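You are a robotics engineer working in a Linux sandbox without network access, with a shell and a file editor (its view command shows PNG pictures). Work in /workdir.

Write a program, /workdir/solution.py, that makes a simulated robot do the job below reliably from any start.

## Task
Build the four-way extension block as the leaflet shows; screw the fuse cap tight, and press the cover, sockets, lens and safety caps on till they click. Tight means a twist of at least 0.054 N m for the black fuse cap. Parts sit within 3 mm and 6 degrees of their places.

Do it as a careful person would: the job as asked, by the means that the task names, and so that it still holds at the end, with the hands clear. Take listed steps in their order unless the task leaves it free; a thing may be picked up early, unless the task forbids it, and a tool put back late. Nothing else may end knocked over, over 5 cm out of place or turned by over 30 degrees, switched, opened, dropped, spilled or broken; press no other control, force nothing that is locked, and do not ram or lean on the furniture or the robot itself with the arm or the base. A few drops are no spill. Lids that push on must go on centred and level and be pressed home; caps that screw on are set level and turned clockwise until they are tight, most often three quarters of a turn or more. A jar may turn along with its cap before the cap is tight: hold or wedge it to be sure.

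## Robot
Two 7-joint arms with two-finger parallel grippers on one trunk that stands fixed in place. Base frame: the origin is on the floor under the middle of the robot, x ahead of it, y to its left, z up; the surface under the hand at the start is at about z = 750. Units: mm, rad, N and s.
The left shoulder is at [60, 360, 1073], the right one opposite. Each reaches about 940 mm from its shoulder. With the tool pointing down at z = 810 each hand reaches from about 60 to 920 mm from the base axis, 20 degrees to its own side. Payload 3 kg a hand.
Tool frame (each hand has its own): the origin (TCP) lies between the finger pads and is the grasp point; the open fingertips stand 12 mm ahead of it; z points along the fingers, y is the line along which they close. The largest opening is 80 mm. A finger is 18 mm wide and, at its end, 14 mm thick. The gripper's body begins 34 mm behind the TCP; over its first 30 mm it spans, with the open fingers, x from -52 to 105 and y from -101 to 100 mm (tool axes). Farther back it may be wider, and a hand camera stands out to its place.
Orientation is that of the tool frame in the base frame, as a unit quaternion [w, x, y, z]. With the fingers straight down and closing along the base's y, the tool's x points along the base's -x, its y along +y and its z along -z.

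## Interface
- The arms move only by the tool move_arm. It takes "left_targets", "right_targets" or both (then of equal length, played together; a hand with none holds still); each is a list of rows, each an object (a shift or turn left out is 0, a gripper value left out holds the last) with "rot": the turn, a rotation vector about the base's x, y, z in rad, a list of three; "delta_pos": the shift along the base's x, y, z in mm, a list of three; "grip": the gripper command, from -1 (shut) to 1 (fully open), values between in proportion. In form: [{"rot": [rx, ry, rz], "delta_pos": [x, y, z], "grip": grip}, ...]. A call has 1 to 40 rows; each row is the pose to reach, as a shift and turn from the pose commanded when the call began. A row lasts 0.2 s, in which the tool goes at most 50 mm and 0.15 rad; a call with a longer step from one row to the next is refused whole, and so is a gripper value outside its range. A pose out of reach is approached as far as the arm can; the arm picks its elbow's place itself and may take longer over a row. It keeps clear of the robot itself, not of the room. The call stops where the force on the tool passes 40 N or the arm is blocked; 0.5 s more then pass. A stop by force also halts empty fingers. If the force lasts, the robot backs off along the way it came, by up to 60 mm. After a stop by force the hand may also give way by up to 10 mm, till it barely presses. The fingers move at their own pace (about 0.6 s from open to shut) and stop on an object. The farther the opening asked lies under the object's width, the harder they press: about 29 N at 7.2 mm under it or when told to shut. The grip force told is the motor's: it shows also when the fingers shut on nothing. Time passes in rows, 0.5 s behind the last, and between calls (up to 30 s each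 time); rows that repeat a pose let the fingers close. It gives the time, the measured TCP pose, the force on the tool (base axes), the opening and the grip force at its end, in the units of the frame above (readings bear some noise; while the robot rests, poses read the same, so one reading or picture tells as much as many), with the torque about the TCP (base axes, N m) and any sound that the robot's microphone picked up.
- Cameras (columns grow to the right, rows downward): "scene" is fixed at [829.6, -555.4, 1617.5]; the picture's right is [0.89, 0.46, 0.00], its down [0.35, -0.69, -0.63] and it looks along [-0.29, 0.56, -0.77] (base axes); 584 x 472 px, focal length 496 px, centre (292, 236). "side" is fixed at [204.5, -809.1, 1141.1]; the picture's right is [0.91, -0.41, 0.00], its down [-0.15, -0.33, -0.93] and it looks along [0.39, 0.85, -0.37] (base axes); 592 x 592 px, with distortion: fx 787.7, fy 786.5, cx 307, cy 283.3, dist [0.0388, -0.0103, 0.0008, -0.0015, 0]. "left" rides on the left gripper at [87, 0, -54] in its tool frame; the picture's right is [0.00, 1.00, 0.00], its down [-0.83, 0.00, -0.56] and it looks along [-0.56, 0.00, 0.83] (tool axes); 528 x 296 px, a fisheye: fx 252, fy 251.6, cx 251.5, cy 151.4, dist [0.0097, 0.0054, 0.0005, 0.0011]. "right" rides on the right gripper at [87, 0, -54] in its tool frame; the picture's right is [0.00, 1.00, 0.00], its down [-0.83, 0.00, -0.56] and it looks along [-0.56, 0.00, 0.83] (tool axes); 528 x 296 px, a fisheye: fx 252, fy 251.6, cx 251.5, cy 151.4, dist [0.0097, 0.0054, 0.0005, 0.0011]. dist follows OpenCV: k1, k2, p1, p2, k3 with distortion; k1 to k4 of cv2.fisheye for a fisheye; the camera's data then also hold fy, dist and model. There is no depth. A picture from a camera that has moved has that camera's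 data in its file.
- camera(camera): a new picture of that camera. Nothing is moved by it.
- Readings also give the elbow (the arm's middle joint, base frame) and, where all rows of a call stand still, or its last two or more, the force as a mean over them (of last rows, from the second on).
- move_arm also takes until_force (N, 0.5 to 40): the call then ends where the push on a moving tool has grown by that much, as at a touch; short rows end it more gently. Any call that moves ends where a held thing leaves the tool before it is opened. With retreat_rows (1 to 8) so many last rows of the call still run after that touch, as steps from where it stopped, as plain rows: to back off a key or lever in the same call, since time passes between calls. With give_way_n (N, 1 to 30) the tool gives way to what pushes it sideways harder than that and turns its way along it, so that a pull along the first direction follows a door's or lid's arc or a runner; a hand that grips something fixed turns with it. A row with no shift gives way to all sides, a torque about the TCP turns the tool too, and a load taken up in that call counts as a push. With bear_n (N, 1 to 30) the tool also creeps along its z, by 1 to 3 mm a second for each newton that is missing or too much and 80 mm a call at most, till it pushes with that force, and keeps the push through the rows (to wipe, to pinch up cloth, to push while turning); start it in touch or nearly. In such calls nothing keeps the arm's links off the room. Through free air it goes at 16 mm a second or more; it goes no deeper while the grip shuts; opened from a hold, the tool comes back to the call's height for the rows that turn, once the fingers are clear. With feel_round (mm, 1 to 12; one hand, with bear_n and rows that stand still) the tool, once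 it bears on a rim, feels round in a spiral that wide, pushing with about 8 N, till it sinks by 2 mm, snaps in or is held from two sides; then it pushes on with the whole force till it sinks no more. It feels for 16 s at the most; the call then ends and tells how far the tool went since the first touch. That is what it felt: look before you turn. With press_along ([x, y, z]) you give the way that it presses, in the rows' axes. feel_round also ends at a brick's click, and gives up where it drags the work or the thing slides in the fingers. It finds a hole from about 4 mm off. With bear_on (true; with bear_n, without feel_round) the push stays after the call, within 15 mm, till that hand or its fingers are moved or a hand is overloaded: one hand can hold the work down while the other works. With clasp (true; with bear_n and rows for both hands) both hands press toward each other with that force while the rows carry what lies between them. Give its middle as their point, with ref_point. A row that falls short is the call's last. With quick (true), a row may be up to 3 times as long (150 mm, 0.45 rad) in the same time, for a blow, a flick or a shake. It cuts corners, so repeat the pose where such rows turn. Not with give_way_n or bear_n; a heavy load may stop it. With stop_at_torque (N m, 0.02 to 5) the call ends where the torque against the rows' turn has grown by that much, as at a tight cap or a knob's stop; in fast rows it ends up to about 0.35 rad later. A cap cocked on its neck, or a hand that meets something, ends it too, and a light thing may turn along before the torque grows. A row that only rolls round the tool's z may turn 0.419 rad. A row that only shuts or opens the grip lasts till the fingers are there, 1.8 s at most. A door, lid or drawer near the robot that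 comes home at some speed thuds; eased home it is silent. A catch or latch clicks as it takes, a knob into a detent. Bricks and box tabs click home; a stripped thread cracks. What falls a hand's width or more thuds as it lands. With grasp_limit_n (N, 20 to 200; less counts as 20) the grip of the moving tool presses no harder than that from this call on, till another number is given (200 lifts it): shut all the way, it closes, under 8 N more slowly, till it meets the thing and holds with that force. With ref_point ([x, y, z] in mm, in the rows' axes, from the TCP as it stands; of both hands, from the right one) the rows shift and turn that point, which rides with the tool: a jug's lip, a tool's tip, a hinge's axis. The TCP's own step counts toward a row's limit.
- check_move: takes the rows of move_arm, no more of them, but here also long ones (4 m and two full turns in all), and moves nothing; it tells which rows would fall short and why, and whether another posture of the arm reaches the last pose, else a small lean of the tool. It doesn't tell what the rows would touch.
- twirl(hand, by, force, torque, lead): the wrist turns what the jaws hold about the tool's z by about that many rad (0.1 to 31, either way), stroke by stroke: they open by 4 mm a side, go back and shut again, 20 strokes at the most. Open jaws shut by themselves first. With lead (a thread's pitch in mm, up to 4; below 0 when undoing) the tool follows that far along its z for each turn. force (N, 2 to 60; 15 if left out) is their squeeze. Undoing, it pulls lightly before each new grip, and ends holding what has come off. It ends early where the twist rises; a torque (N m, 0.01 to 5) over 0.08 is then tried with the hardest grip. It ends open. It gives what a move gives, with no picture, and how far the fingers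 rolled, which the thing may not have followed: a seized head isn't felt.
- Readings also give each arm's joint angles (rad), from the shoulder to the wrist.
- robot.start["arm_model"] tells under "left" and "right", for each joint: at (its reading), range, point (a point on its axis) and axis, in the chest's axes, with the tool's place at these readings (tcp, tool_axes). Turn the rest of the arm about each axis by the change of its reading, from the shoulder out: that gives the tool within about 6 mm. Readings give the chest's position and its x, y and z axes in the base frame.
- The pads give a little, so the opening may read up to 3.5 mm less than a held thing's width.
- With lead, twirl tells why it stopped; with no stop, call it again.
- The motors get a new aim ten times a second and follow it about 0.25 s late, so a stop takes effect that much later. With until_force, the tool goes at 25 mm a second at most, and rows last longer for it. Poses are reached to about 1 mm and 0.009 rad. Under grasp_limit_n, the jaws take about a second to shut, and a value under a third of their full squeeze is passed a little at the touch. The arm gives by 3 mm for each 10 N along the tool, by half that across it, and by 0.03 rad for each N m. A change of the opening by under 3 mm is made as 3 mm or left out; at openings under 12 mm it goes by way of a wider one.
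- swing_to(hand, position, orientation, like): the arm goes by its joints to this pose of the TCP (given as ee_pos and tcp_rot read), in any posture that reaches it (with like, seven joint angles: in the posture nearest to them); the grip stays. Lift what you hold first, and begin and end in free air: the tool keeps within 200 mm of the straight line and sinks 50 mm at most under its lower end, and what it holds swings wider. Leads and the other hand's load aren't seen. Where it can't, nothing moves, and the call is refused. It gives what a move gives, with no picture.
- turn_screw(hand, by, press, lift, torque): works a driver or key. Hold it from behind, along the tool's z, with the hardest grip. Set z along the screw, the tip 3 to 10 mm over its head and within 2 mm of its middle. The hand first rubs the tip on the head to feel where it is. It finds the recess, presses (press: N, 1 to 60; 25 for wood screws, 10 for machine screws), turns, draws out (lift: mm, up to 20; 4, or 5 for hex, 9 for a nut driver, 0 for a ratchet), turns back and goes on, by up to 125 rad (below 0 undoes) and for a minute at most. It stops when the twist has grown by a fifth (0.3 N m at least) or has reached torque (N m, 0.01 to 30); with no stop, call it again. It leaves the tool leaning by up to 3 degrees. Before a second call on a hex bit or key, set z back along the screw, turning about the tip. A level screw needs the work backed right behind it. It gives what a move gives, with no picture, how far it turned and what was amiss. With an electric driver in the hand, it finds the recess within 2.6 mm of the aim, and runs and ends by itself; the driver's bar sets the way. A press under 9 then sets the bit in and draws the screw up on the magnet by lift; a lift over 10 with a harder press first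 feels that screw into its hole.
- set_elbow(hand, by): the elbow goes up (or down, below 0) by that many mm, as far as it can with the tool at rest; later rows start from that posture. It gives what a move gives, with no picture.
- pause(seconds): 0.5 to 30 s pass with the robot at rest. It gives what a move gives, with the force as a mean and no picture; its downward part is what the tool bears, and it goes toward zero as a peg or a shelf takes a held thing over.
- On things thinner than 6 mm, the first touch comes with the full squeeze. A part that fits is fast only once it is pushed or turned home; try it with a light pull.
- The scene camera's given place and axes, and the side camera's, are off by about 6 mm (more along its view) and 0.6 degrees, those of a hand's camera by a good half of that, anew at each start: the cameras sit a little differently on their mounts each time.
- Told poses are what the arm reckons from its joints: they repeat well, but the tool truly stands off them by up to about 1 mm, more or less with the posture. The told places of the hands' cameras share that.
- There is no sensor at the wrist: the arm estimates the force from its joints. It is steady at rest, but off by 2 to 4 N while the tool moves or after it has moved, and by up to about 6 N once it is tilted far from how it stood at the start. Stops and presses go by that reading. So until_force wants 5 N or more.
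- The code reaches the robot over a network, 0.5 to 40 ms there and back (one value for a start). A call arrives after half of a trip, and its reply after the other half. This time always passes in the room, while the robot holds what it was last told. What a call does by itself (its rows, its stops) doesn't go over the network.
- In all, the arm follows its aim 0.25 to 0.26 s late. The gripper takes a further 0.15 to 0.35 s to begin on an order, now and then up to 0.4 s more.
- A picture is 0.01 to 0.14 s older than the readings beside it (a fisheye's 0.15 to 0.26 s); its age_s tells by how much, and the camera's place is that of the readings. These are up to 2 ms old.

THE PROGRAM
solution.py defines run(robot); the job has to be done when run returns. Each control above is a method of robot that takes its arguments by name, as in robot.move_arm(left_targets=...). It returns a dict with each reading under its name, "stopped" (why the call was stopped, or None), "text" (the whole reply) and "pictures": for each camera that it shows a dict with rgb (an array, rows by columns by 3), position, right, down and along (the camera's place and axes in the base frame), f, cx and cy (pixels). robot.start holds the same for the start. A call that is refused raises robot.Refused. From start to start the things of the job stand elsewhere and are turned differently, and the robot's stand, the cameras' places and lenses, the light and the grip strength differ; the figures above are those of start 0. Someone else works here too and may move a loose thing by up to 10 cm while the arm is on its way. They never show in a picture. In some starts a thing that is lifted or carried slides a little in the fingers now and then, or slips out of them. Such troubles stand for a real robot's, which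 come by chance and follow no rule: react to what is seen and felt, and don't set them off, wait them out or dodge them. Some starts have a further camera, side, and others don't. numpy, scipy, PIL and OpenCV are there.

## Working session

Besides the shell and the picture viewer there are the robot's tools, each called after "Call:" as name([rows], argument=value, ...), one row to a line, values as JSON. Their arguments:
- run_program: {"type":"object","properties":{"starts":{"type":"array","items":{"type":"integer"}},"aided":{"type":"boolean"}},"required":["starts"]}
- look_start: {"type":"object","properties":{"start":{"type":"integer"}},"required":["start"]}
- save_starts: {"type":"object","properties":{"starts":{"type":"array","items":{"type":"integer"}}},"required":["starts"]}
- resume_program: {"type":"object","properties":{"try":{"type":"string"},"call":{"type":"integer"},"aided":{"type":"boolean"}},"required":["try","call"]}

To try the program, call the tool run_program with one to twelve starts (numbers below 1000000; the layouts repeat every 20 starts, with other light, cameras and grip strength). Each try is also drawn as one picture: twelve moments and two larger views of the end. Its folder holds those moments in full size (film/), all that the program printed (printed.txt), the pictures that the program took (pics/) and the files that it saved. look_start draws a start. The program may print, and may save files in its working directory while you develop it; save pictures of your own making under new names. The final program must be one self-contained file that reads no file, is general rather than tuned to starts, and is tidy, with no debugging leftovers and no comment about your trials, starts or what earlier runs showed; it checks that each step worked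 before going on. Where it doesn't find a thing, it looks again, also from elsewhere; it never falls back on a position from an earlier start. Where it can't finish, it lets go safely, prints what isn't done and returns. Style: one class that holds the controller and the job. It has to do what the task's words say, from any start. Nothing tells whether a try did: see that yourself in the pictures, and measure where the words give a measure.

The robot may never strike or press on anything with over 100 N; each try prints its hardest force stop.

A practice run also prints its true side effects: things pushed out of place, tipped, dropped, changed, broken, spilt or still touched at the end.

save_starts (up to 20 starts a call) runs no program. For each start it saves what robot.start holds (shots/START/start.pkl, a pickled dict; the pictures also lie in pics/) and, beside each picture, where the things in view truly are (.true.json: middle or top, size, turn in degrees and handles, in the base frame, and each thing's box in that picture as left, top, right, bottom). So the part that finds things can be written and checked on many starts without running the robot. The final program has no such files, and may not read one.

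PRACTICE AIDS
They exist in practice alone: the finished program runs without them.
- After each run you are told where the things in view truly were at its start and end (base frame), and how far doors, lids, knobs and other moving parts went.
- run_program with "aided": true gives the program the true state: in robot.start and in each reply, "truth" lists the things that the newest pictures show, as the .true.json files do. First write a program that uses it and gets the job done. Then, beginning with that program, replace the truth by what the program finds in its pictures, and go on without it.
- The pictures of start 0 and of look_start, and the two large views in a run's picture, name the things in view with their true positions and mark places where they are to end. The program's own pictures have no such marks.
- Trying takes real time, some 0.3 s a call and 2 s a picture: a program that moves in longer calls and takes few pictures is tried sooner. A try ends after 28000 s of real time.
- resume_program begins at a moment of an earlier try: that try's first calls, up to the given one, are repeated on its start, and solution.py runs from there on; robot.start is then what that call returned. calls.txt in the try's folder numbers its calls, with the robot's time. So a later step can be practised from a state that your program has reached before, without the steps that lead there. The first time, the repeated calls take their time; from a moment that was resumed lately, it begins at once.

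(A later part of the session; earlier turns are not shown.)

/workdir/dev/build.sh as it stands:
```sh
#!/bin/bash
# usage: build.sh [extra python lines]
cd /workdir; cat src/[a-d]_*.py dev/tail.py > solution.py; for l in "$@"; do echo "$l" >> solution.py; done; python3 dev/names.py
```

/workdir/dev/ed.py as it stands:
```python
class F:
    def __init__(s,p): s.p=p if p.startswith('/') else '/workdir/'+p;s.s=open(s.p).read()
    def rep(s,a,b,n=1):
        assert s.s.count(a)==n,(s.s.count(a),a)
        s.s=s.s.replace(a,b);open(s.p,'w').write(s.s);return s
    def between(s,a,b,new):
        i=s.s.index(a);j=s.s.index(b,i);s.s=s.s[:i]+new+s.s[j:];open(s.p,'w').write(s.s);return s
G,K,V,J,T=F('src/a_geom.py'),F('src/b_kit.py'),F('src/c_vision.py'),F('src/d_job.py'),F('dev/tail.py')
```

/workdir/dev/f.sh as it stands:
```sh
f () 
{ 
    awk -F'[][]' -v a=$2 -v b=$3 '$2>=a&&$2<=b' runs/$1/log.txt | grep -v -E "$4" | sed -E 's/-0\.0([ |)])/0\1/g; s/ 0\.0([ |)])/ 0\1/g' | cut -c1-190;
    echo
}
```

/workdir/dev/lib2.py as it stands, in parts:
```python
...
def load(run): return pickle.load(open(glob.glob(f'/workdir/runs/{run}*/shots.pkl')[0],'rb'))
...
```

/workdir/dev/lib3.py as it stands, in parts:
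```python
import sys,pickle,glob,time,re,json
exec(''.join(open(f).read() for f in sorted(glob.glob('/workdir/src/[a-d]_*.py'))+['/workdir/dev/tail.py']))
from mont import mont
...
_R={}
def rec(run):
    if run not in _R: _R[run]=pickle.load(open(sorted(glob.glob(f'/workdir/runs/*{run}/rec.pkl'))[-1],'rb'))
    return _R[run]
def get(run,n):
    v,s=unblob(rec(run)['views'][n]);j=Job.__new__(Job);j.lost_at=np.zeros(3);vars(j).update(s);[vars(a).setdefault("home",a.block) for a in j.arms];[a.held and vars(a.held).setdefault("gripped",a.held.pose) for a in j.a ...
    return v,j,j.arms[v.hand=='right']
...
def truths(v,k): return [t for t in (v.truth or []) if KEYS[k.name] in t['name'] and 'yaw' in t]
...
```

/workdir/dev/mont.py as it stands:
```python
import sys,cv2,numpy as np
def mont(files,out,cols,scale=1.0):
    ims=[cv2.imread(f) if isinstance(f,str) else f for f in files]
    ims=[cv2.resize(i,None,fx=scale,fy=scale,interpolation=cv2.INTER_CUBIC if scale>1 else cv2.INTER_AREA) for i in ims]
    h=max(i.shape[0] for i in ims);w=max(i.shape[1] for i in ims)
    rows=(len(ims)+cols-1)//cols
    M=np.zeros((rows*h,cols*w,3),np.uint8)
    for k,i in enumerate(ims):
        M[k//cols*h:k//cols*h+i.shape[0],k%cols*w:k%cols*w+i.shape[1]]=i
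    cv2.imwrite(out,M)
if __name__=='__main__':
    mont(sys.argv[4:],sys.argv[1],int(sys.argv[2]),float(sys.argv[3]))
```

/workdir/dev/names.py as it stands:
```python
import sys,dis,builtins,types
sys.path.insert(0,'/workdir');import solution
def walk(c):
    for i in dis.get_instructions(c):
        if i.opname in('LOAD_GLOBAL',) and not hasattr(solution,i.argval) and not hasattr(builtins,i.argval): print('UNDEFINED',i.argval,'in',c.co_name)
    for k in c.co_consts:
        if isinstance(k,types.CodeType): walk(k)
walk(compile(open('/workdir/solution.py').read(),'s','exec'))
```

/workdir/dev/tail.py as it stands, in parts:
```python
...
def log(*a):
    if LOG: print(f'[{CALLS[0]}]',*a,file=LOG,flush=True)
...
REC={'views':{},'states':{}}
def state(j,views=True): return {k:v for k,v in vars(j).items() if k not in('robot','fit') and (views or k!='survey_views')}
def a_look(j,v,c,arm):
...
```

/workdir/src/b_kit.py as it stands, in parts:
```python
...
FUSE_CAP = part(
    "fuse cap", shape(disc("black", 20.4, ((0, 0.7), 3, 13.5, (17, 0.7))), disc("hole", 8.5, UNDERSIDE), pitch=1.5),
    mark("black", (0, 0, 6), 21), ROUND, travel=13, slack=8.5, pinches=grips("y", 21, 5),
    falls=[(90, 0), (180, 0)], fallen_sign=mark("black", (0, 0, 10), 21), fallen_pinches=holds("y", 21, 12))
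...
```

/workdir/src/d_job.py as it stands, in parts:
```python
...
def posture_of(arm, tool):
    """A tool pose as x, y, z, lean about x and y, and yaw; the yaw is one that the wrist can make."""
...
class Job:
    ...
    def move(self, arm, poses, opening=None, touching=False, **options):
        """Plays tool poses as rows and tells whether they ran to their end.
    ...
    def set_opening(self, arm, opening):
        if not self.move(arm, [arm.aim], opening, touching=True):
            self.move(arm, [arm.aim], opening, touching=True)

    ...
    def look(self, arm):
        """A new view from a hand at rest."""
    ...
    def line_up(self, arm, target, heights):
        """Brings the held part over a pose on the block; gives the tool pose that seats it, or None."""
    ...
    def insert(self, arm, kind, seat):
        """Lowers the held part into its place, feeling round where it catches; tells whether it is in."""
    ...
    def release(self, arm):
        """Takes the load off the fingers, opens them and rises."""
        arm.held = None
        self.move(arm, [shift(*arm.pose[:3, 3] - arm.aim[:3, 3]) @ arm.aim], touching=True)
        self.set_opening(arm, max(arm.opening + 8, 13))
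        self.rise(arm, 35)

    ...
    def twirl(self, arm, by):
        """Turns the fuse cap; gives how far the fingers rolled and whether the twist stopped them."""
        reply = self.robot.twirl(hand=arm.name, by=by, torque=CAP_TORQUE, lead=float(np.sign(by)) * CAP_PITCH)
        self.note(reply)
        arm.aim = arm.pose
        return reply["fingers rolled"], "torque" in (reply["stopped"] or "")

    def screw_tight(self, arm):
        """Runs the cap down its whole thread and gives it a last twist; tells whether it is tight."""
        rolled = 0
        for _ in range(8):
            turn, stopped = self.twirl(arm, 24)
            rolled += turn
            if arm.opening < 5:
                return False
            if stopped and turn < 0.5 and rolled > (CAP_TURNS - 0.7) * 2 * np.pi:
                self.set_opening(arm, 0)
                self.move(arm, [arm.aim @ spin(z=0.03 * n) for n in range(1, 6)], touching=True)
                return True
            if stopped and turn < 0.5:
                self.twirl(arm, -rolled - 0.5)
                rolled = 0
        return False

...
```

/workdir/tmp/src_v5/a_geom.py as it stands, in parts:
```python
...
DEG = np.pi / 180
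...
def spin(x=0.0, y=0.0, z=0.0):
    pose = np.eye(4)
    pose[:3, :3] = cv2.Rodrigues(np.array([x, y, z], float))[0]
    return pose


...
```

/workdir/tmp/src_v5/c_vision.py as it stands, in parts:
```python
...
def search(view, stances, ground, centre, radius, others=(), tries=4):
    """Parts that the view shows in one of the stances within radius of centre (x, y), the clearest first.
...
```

```bash
cd /workdir && python3 - <<'EOF'
import json,glob,numpy as np
for s,(a,b) in ((1005,(330,450)),(1008,(280,420))):
    print(s)
    for f in sorted(glob.glob(f'runs/028_start{s}/pics/*.json')):
        if 'true' in f: continue
        n=int(f.split('/')[-1][:3])
        if a<=n<=b:
            p=json.load(open(f));d=np.array(p['down']);al=np.array(p['along'])
            x=-0.83*d-0.56*al;z=-0.56*d+0.83*al
            print(' ',f.split('/')[-1][:5],np.round(np.array(p['position'])-87*x+54*z).astype(int).tolist(),round(np.degrees(np.arctan2(-x[1],-x[0]))),end=';')
    print()
EOF
ls runs/028_start1005/pics | grep -c true
python3 - <<'EOF'
import glob,re,pickle,sys
sys.path.insert(0,'/workdir/dev')
import os;os.chdir('/workdir/dev')
from lib3 import *
import lib3
for d in sorted(glob.glob('/workdir/runs/02[4-7]*/rec.pkl')):
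    run=d.split('/')[-2];L=open(d.replace('rec.pkl','log.txt')).read()
    m=re.search(r'\[(\d+)\]  capyaw \[([^\]]*)\]',L)
    if not m: continue
    n=min(k for k in rec(run)['views'] if k>int(m.group(1)));v=get(run,n)[0]
    t=truths(v,FUSE_CAP);print(run[-3:],m.group(2),t[0]['yaw'],t[0]['centre'][2],end=' | ');lib3._R.clear()
EOF
```

```text
1005
  336_l [695, 220, 850] -61;  339_l [697, 220, 823] -15;  347_l [579, 64, 858] -29;  351_l [581, 65, 833] -30;  359_l [581, 64, 844] -30;  367_r [699, -219, 835] 61;  370_r [701, -220, 832] 15;  379_r [603, 5, 845] 38;  383_r [604, -25, 912] 92;  387_r [573, 5, 913] 0;  395_r [627, -51, 832] -172;  399_r [628, -50, 833] 74;  405_r [629, -52, 832] -42;  410_r [628, -50, 843] 46;  413_r [629, -79, 912] 92;  417_r [599, -50, 912] 0;  428_l [684, 13, 831] 171;  432_l [684, 12, 831] -74;  438_l [685, 13, 832] 41;  442_l [686, 13, 833] -76;  445_l [687, 14, 832] -30;
1008
  285_l [745, 45, 827] 0;  289_l [745, 46, 803] 0;  296_l [744, 46, 823] 0;  299_l [839, 145, 838] -46;  303_l [839, 145, 823] 0;  311_l [731, 145, 839] 0;  315_l [730, 145, 815] 0;  324_l [733, 145, 830] 0;  327_l [845, 367, 852] -46;  330_l [846, 368, 824] 0;  338_l [731, 212, 860] -15;  343_l [731, 212, 835] -15;  350_l [730, 212, 846] -15;  358_r [848, -69, 849] 132;  363_r [851, -69, 835] 180;  374_r [654, -9, 804] 30;  387_l [653, -11, 834] -76;  390_l [654, -11, 832] -30;  398_l [730, 212, 855] -15;  402_l [731, 212, 831] -15;  415_l [729, 212, 847] 174;
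0
103 -90.0 -90.0 804.0 | 105 -60.0 -60.0 804.0 | 107 -60.0 -60.0 804.0 | 113 -75.0 -75.0 804.0 | 114 -60.0 -60.0 804.0 | 116 -76.0 -76.0 804.0 | 117 -60.0 -60.0 804.0 | 118 -60.0 -60.0 804.0 | 119 -60.0 -60.0 804.0 | 100 -60.0 -60.0 804.0 | 101 -61.0 -61.0 804.0 | 102 -60.0 -60.0 804.0 | 104 -58.0 -58.0 804.0 | 109 -60.0 -60.0 804.0 | 120 -60.0 -59.0 804.0 | 121 -60.0 -60.0 804.0 | 122 -60.0 -60.0 804.0 | 123 -75.0 -75.0 804.0 | 124 -60.0 -60.0 804.0 | 126 -75.0 -75.0 804.0 | 128 135.0 135.0 804.0 | 129 -59.0 -60.0 804.0 | 130 -75.0 -75.0 804.0 | 131 -60.0 -60.0 804.0 | 132 -60.0 -60.0 804.0 | 135 -59.0 -60.0 804.0 | 101 -60.0 -60.0 804.0 | 106 -74.0 -75.0 804.0 | 108 134.0 134.0 804.0 | 109 -75.0 -75.0 804.0 | 
```

```bash
cd /workdir && source dev/f.sh && f 026_start123 322 338 "~" | cut -c1-120; cat > tmp/exp.py <<'EOF'
def EXPERIMENT(j):
    arm=[a for a in j.arms if a.held][0];way=arm.held.way
    def state(tag):
        o=j.robot.pause(seconds=0.5);j.look(arm);T=TRUTH['now']
        log('STATE',tag,'Tz',o[arm.name+'_wrist_torque'][2],[(t['yaw'],t['centre'][2]) for t in T if 'fuse cap' in t['name'] or 'block cover' in t['name']],'hand',round(posture_of(arm,arm.pose)[5]/DEG,1))
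    j.insert(arm,FUSE_CAP,j.line_up(arm,way.target,[19]));state('in')
    for n in range(5):
        turn,st=j.twirl(arm,24);state(f'twirl {turn} {st}')
        if st: break
    j.set_opening(arm,0);state('shut')
    for by in [-0.1]*6+[0.05]*26:
        j.move(arm,[arm.aim@spin(z=by/2),arm.aim@spin(z=by)],touching=True);state(f'by {by}')
    j.release(arm);state('end')
EOF
dev/build.sh "RESUME=('/workdir/runs/026_start123/rec.pkl',335)" "$(cat tmp/exp.py)"
```

```text
[323]  settle 0.74>0.79 (655.1 42.4 762.7|0 0 -150.0)
[323]  pinch left final cost 0.6 w21 s0.80 (654.9 42.4 779.7|0.0 0 -30.0) -> (730.1 64.0 813.1|0.0 0 -30.0) T-err(-0.1 0
[326]    pinch/lower l t484 (655.1 41.9 779.9) F (-0.5 0.2 -0.1) op 30.1 E201  
[327]    grasp/set_opening l t485 (655.1 41.9 779.8) F (-0.4 0.2 -0.2) op 19.7 E201  
[331]  held 0.65>0.65 0.65>0.66 (-0.3 -0.1 0|0.0 0 0) T-err(-0.3 0.3 0.3) yaw 0 Ttilt 0
[331]  block 0.71>0.75 (729.9 0.7 762.6|0.0 0 0.0) T-err(-0.1 0.7 1.0) yaw 0 Ttilt 0
[335]  held 0.71>0.72 0.71>0.72 (-0.3 0 0|0 0 0) T-err(0.1 0.1 0.5) yaw -0 Ttilt 0
[335]  block 0.67>0.72 (730.1 0.8 762.7|0.0 0 0) T-err(0.1 0.8 1.1) yaw 0 Ttilt 0
[335]  seat (730.2 64.7 813.2)
[336]    mount/insert l t493 (730.3 64.9 828.9) F (0.0 -0.8 -0.8) op 19.7 E217  
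[337]    insert/lower l t496 (730.2 64.5 817.4) F (0.8 0.4 0.1) op 19.7 E216 touch 
[337]  capyaw [-75.0]
[338]    screw_tight/twirl l t573 (730.6 63.5 811.6) F (-0.8 0.1 -0.7) op 32.0 E291 the twist at the wrist rose to the t
```

Call:
resume_program(try="026_start123", call=335, aided=true)

```text
start 123: the program ran to its end; ended at 495 s after 4 calls; force stops 0; side effects: ps fusecap is still touched; picture: runs/031_start123/film.png
truly, at the start (base frame, mm): black mains inlet middle [853.0, 429.0, 773.0], turned 9.0 degrees; brown contact rail middle [675.0, 305.0, 778.0], turned -90.0 degrees; green contact rail middle [725.0, 305.0, 778.0], turned -90.0 degrees; blue contact rail middle [775.0, 305.0, 778.0], turned -90.0 degrees; red push switch middle [782.0, 431.0, 779.0], turned -20.0 degrees; cartridge fuse middle [845.0, 220.0, 778.0], turned -90.0 degrees; white extension block cover middle [840.0, 0.0, 769.0], turned -90.0 degrees; black fuse cap middle [850.0, -220.0, 770.0], turned -90.0 degrees; orange pilot lens middle [850.0, -275.0, 777.0], turned -90.0 degrees; grey socket insert middle [583.0, -298.0, 757.0], turned -117.0 degrees; grey socket insert middle [685.0, -305.0, 769.0], turned -90.0 degrees; grey socket insert middle [767.0, -230.0, 769.0], turned -90.0 degrees; grey socket insert middle [767.0, -305.0, 769.0], turned -90.0 degrees; yellow safety cap middle [588.0, -176.0, 762.0], turned 18.0 degrees; yellow safety cap middle [767.0, -380.0, 776.0], turned -90.0 degrees; white extension block base middle [730.0, 0.0, 778.0], turned -90.0 degrees
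truly, at the end (base frame, mm): black mains inlet middle [729.0, 154.0, 776.0], turned -90.0 degrees; brown contact rail middle [715.0, -53.0, 775.0], turned -90.0 degrees; green contact rail middle [730.0, -52.0, 775.0], turned -90.0 degrees; blue contact rail middle [745.0, -53.0, 775.0], turned -90.0 degrees; red push switch middle [730.0, 121.0, 782.0], turned -90.0 degrees; cartridge fuse middle [730.0, 65.0, 792.0], turned -106.0 degrees; white extension block cover middle [730.0, 0.0, 786.0], turned -90.0 degrees; black fuse cap middle [730.0, 65.0, 823.0], turned -75.0 degrees; orange pilot lens middle [850.0, -275.0, 777.0], turned -90.0 degrees; grey socket insert middle [583.0, -298.0, 757.0], turned -117.0 degrees; grey socket insert middle [685.0, -305.0, 769.0], turned -90.0 degrees; grey socket insert middle [767.0, -230.0, 769.0], turned -90.0 degrees; grey socket insert middle [767.0, -305.0, 769.0], turned -90.0 degrees; yellow safety cap middle [588.0, -176.0, 762.0], turned 18.0 degrees; yellow safety cap middle [767.0, -380.0, 776.0], turned -90.0 degrees; white extension block base middle [730.0, 0.0, 778.0], turned -90.0 degrees
truly, parts that move: top left built-in cupboard drawer slides from 0 (shut) to 353 (open) mm: 0 at the start, 0 to 0 on the way, 0 at the end
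arm,way.target,[19]));state('in')
                          ~~~~~~~~~^^^^^^^^^^^^^^^^^^^^^
  File "solution.py", line 1315, in line_up
    view = self.look(arm)
  File "solution.py", line 1557, in g
    if after: after(self,r,c,*a,**k)
              ~~~~~^^^^^^^^^^^^^^^^^
  File "solution.py", line 1590, in a_look
    REC['views'][v.n]=blob((v,state(j,False)))
                      ~~~~^^^^^^^^^^^^^^^^^^^^
  File "solution.py", line 1584, in blob
    b=io.BytesIO();Pk(b).dump(o);return b.getvalue()
                   ~~~~~~~~~~^^^
AttributeError: Can't get local object 'run.<locals>.<lambda>'
```

```bash
cd /workdir/dev && cat > e_.py <<'EOF'
from ed import *
T.rep("if k not in('robot','fit') and","if k not in('robot','fit','find_block','take_stock') and")
EOF
python3 e_.py; cd ..; dev/build.sh "RESUME=('/workdir/runs/026_start123/rec.pkl',335)" "$(cat tmp/exp.py)"
```

```text
(no output)
```

Call:
resume_program(try="026_start123", call=335, aided=true)

```text
start 123: the program ran to its end; ended at 679 s after 151 calls; force stops 0; side effects: none; picture: runs/032_start123/film.png
truly, at the start (base frame, mm): black mains inlet middle [853.0, 429.0, 773.0], turned 9.0 degrees; brown contact rail middle [675.0, 305.0, 778.0], turned -90.0 degrees; green contact rail middle [725.0, 305.0, 778.0], turned -90.0 degrees; blue contact rail middle [775.0, 305.0, 778.0], turned -90.0 degrees; red push switch middle [782.0, 431.0, 779.0], turned -20.0 degrees; cartridge fuse middle [845.0, 220.0, 778.0], turned -90.0 degrees; white extension block cover middle [840.0, 0.0, 769.0], turned -90.0 degrees; black fuse cap middle [850.0, -220.0, 770.0], turned -90.0 degrees; orange pilot lens middle [850.0, -275.0, 777.0], turned -90.0 degrees; grey socket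 insert middle [583.0, -298.0, 757.0], turned -117.0 degrees; grey socket insert middle [685.0, -305.0, 769.0], turned -90.0 degrees; grey socket insert middle [767.0, -230.0, 769.0], turned -90.0 degrees; grey socket insert middle [767.0, -305.0, 769.0], turned -90.0 degrees; yellow safety cap middle [588.0, -176.0, 762.0], turned 18.0 degrees; yellow safety cap middle [767.0, -380.0, 776.0], turned -90.0 degrees; white extension block base middle [730.0, 0.0, 778.0], turned -90.0 degrees
truly, at the end (base frame, mm): brown contact rail middle [715.0, -53.0, 775.0], turned -90.0 degrees; green contact rail middle [729.0, -54.0, 775.0], turned -90.0 degrees; blue contact rail middle [745.0, -54.0, 775.0], turned -90.0 degrees; red push switch middle [731.0, 120.0, 782.0], turned -91.0 degrees; cartridge fuse middle [731.0, 64.0, 792.0], turned -106.0 degrees; white extension block cover middle [730.0, 0.0, 786.0], turned -90.0 degrees; black fuse cap middle [730.0, 64.0, 804.0], turned -75.0 degrees; orange pilot lens middle [850.0, -275.0, 777.0], turned -90.0 degrees; grey socket insert middle [583.0, -298.0, 757.0], turned -117.0 degrees; grey socket insert middle [685.0, -305.0, 769.0], turned -90.0 degrees; grey socket insert middle [767.0, -230.0, 769.0], turned -90.0 degrees; grey socket insert middle [767.0, -305.0, 769.0], turned -90.0 degrees; yellow safety cap middle [588.0, -176.0, 762.0], turned 18.0 degrees; yellow safety cap middle [767.0, -380.0, 776.0], turned -90.0 degrees; white extension block base middle [730.0, 0.0, 778.0], turned -90.0 degrees; extension block work board middle [790.0, 0.0, 763.0], turned -90.0 degrees
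```

```bash
cd /workdir && grep -h STATE runs/032*/log.txt | cut -d' ' -f3- | tr '\n' ';'
```

```text
in Tz 0.23 [(-90.0, 786.0), (-75.0, 808.0)] hand -29.8;twirl 18.745 True Tz -0.06 [(-90.0, 786.0), (-73.0, 804.0)] hand -179.8;shut Tz -0.06 [(-90.0, 786.0), (-73.0, 804.0)] hand -179.8;by -0.1 Tz -0.2 [(-90.0, 786.0), (-68.0, 804.0)] hand -174.0;by -0.1 Tz -0.11 [(-90.0, 786.0), (-62.0, 804.0)] hand -168.6;by -0.1 Tz -0.08 [(-90.0, 786.0), (-56.0, 804.0)] hand -162.8;by -0.1 Tz -0.1 [(-90.0, 786.0), (-51.0, 804.0)] hand -157.0;by -0.1 Tz -0.16 [(-90.0, 786.0), (-45.0, 804.0)] hand -151.0;by -0.1 Tz -0.15 [(-90.0, 786.0), (-39.0, 804.0)] hand -145.7;by 0.05 Tz -0.11 [(-90.0, 786.0), (-42.0, 804.0)] hand -148.4;by 0.05 Tz -0.22 [(-90.0, 786.0), (-45.0, 804.0)] hand -151.3;by 0.05 Tz -0.06 [(-90.0, 786.0), (-48.0, 804.0)] hand -154.2;by 0.05 Tz 0.13 [(-90.0, 786.0), (-50.0, 804.0)] hand -156.8;by 0.05 Tz -0.02 [(-90.0, 786.0), (-53.0, 804.0)] hand -159.6;by 0.05 Tz 0.02 [(-90.0, 786.0), (-56.0, 804.0)] hand -162.8;by 0.05 Tz 0.06 [(-90.0, 786.0), (-59.0, 804.0)] hand -165.5;by 0.05 Tz 0.14 [(-90.0, 786.0), (-62.0, 804.0)] hand -168.2;by 0.05 Tz -0.05 [(-90.0, 786.0), (-65.0, 804.0)] hand -170.9;by 0.05 Tz 0.13 [(-90.0, 786.0), (-67.0, 804.0)] hand -173.7;by 0.05 Tz 0.12 [(-90.0, 786.0), (-71.0, 804.0)] hand -176.9;by 0.05 Tz 0.09 [(-90.0, 786.0), (-73.0, 804.0)] hand -179.5;by 0.05 Tz 0.3 [(-90.0, 786.0), (-75.0, 804.0)] hand -182.1;by 0.05 Tz 0.33 [(-90.0, 786.0), (-75.0, 804.0)] hand -184.9;by 0.05 Tz 0.32 [(-90.0, 786.0), (-75.0, 804.0)] hand -187.9;by 0.05 Tz 0.32 [(-90.0, 786.0), (-75.0, 804.0)] hand -190.6;by 0.05 Tz 0.22 [(-90.0, 786.0), (-75.0, 804.0)] hand -193.4;by 0.05 Tz 0.27 [(-90.0, 786.0), (-75.0, 804.0)] hand -196.6;by 0.05 Tz 0.04 [(-90.0, 786.0), (-75.0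, 804.0)] hand -199.3;by 0.05 Tz -0.06 [(-90.0, 786.0), (-75.0, 804.0)] hand -202.4;by 0.05 Tz -0.09 [(-90.0, 786.0), (-75.0, 804.0)] hand -205.4;by 0.05 Tz 0.1 [(-90.0, 786.0), (-75.0, 804.0)] hand -208.1;by 0.05 Tz 0.13 [(-90.0, 786.0), (-75.0, 804.0)] hand -210.9;by 0.05 Tz 0.16 [(-90.0, 786.0), (-75.0, 804.0)] hand -213.6;by 0.05 Tz 0.21 [(-90.0, 786.0), (-75.0, 804.0)] hand -216.4;by 0.05 Tz 0.25 [(-90.0, 786.0), (-75.0, 804.0)] hand -219.4;end Tz -0.31 [(-90.0, 786.0), (-75.0, 804.0)] hand -219.9;
```

```bash
cd /workdir/dev && grep -c heard ../runs/032*/log.txt; cat > e_.py <<'EOF'
from ed import *
J.rep("spin(z=0.03 * n) for n in range(1, 6)]","spin(z=0.03 * n) for n in range(1, 13)]")
EOF
python3 e_.py; cd ..; dev/build.sh; cp -r src tmp/src_v6
```

```text
0
```

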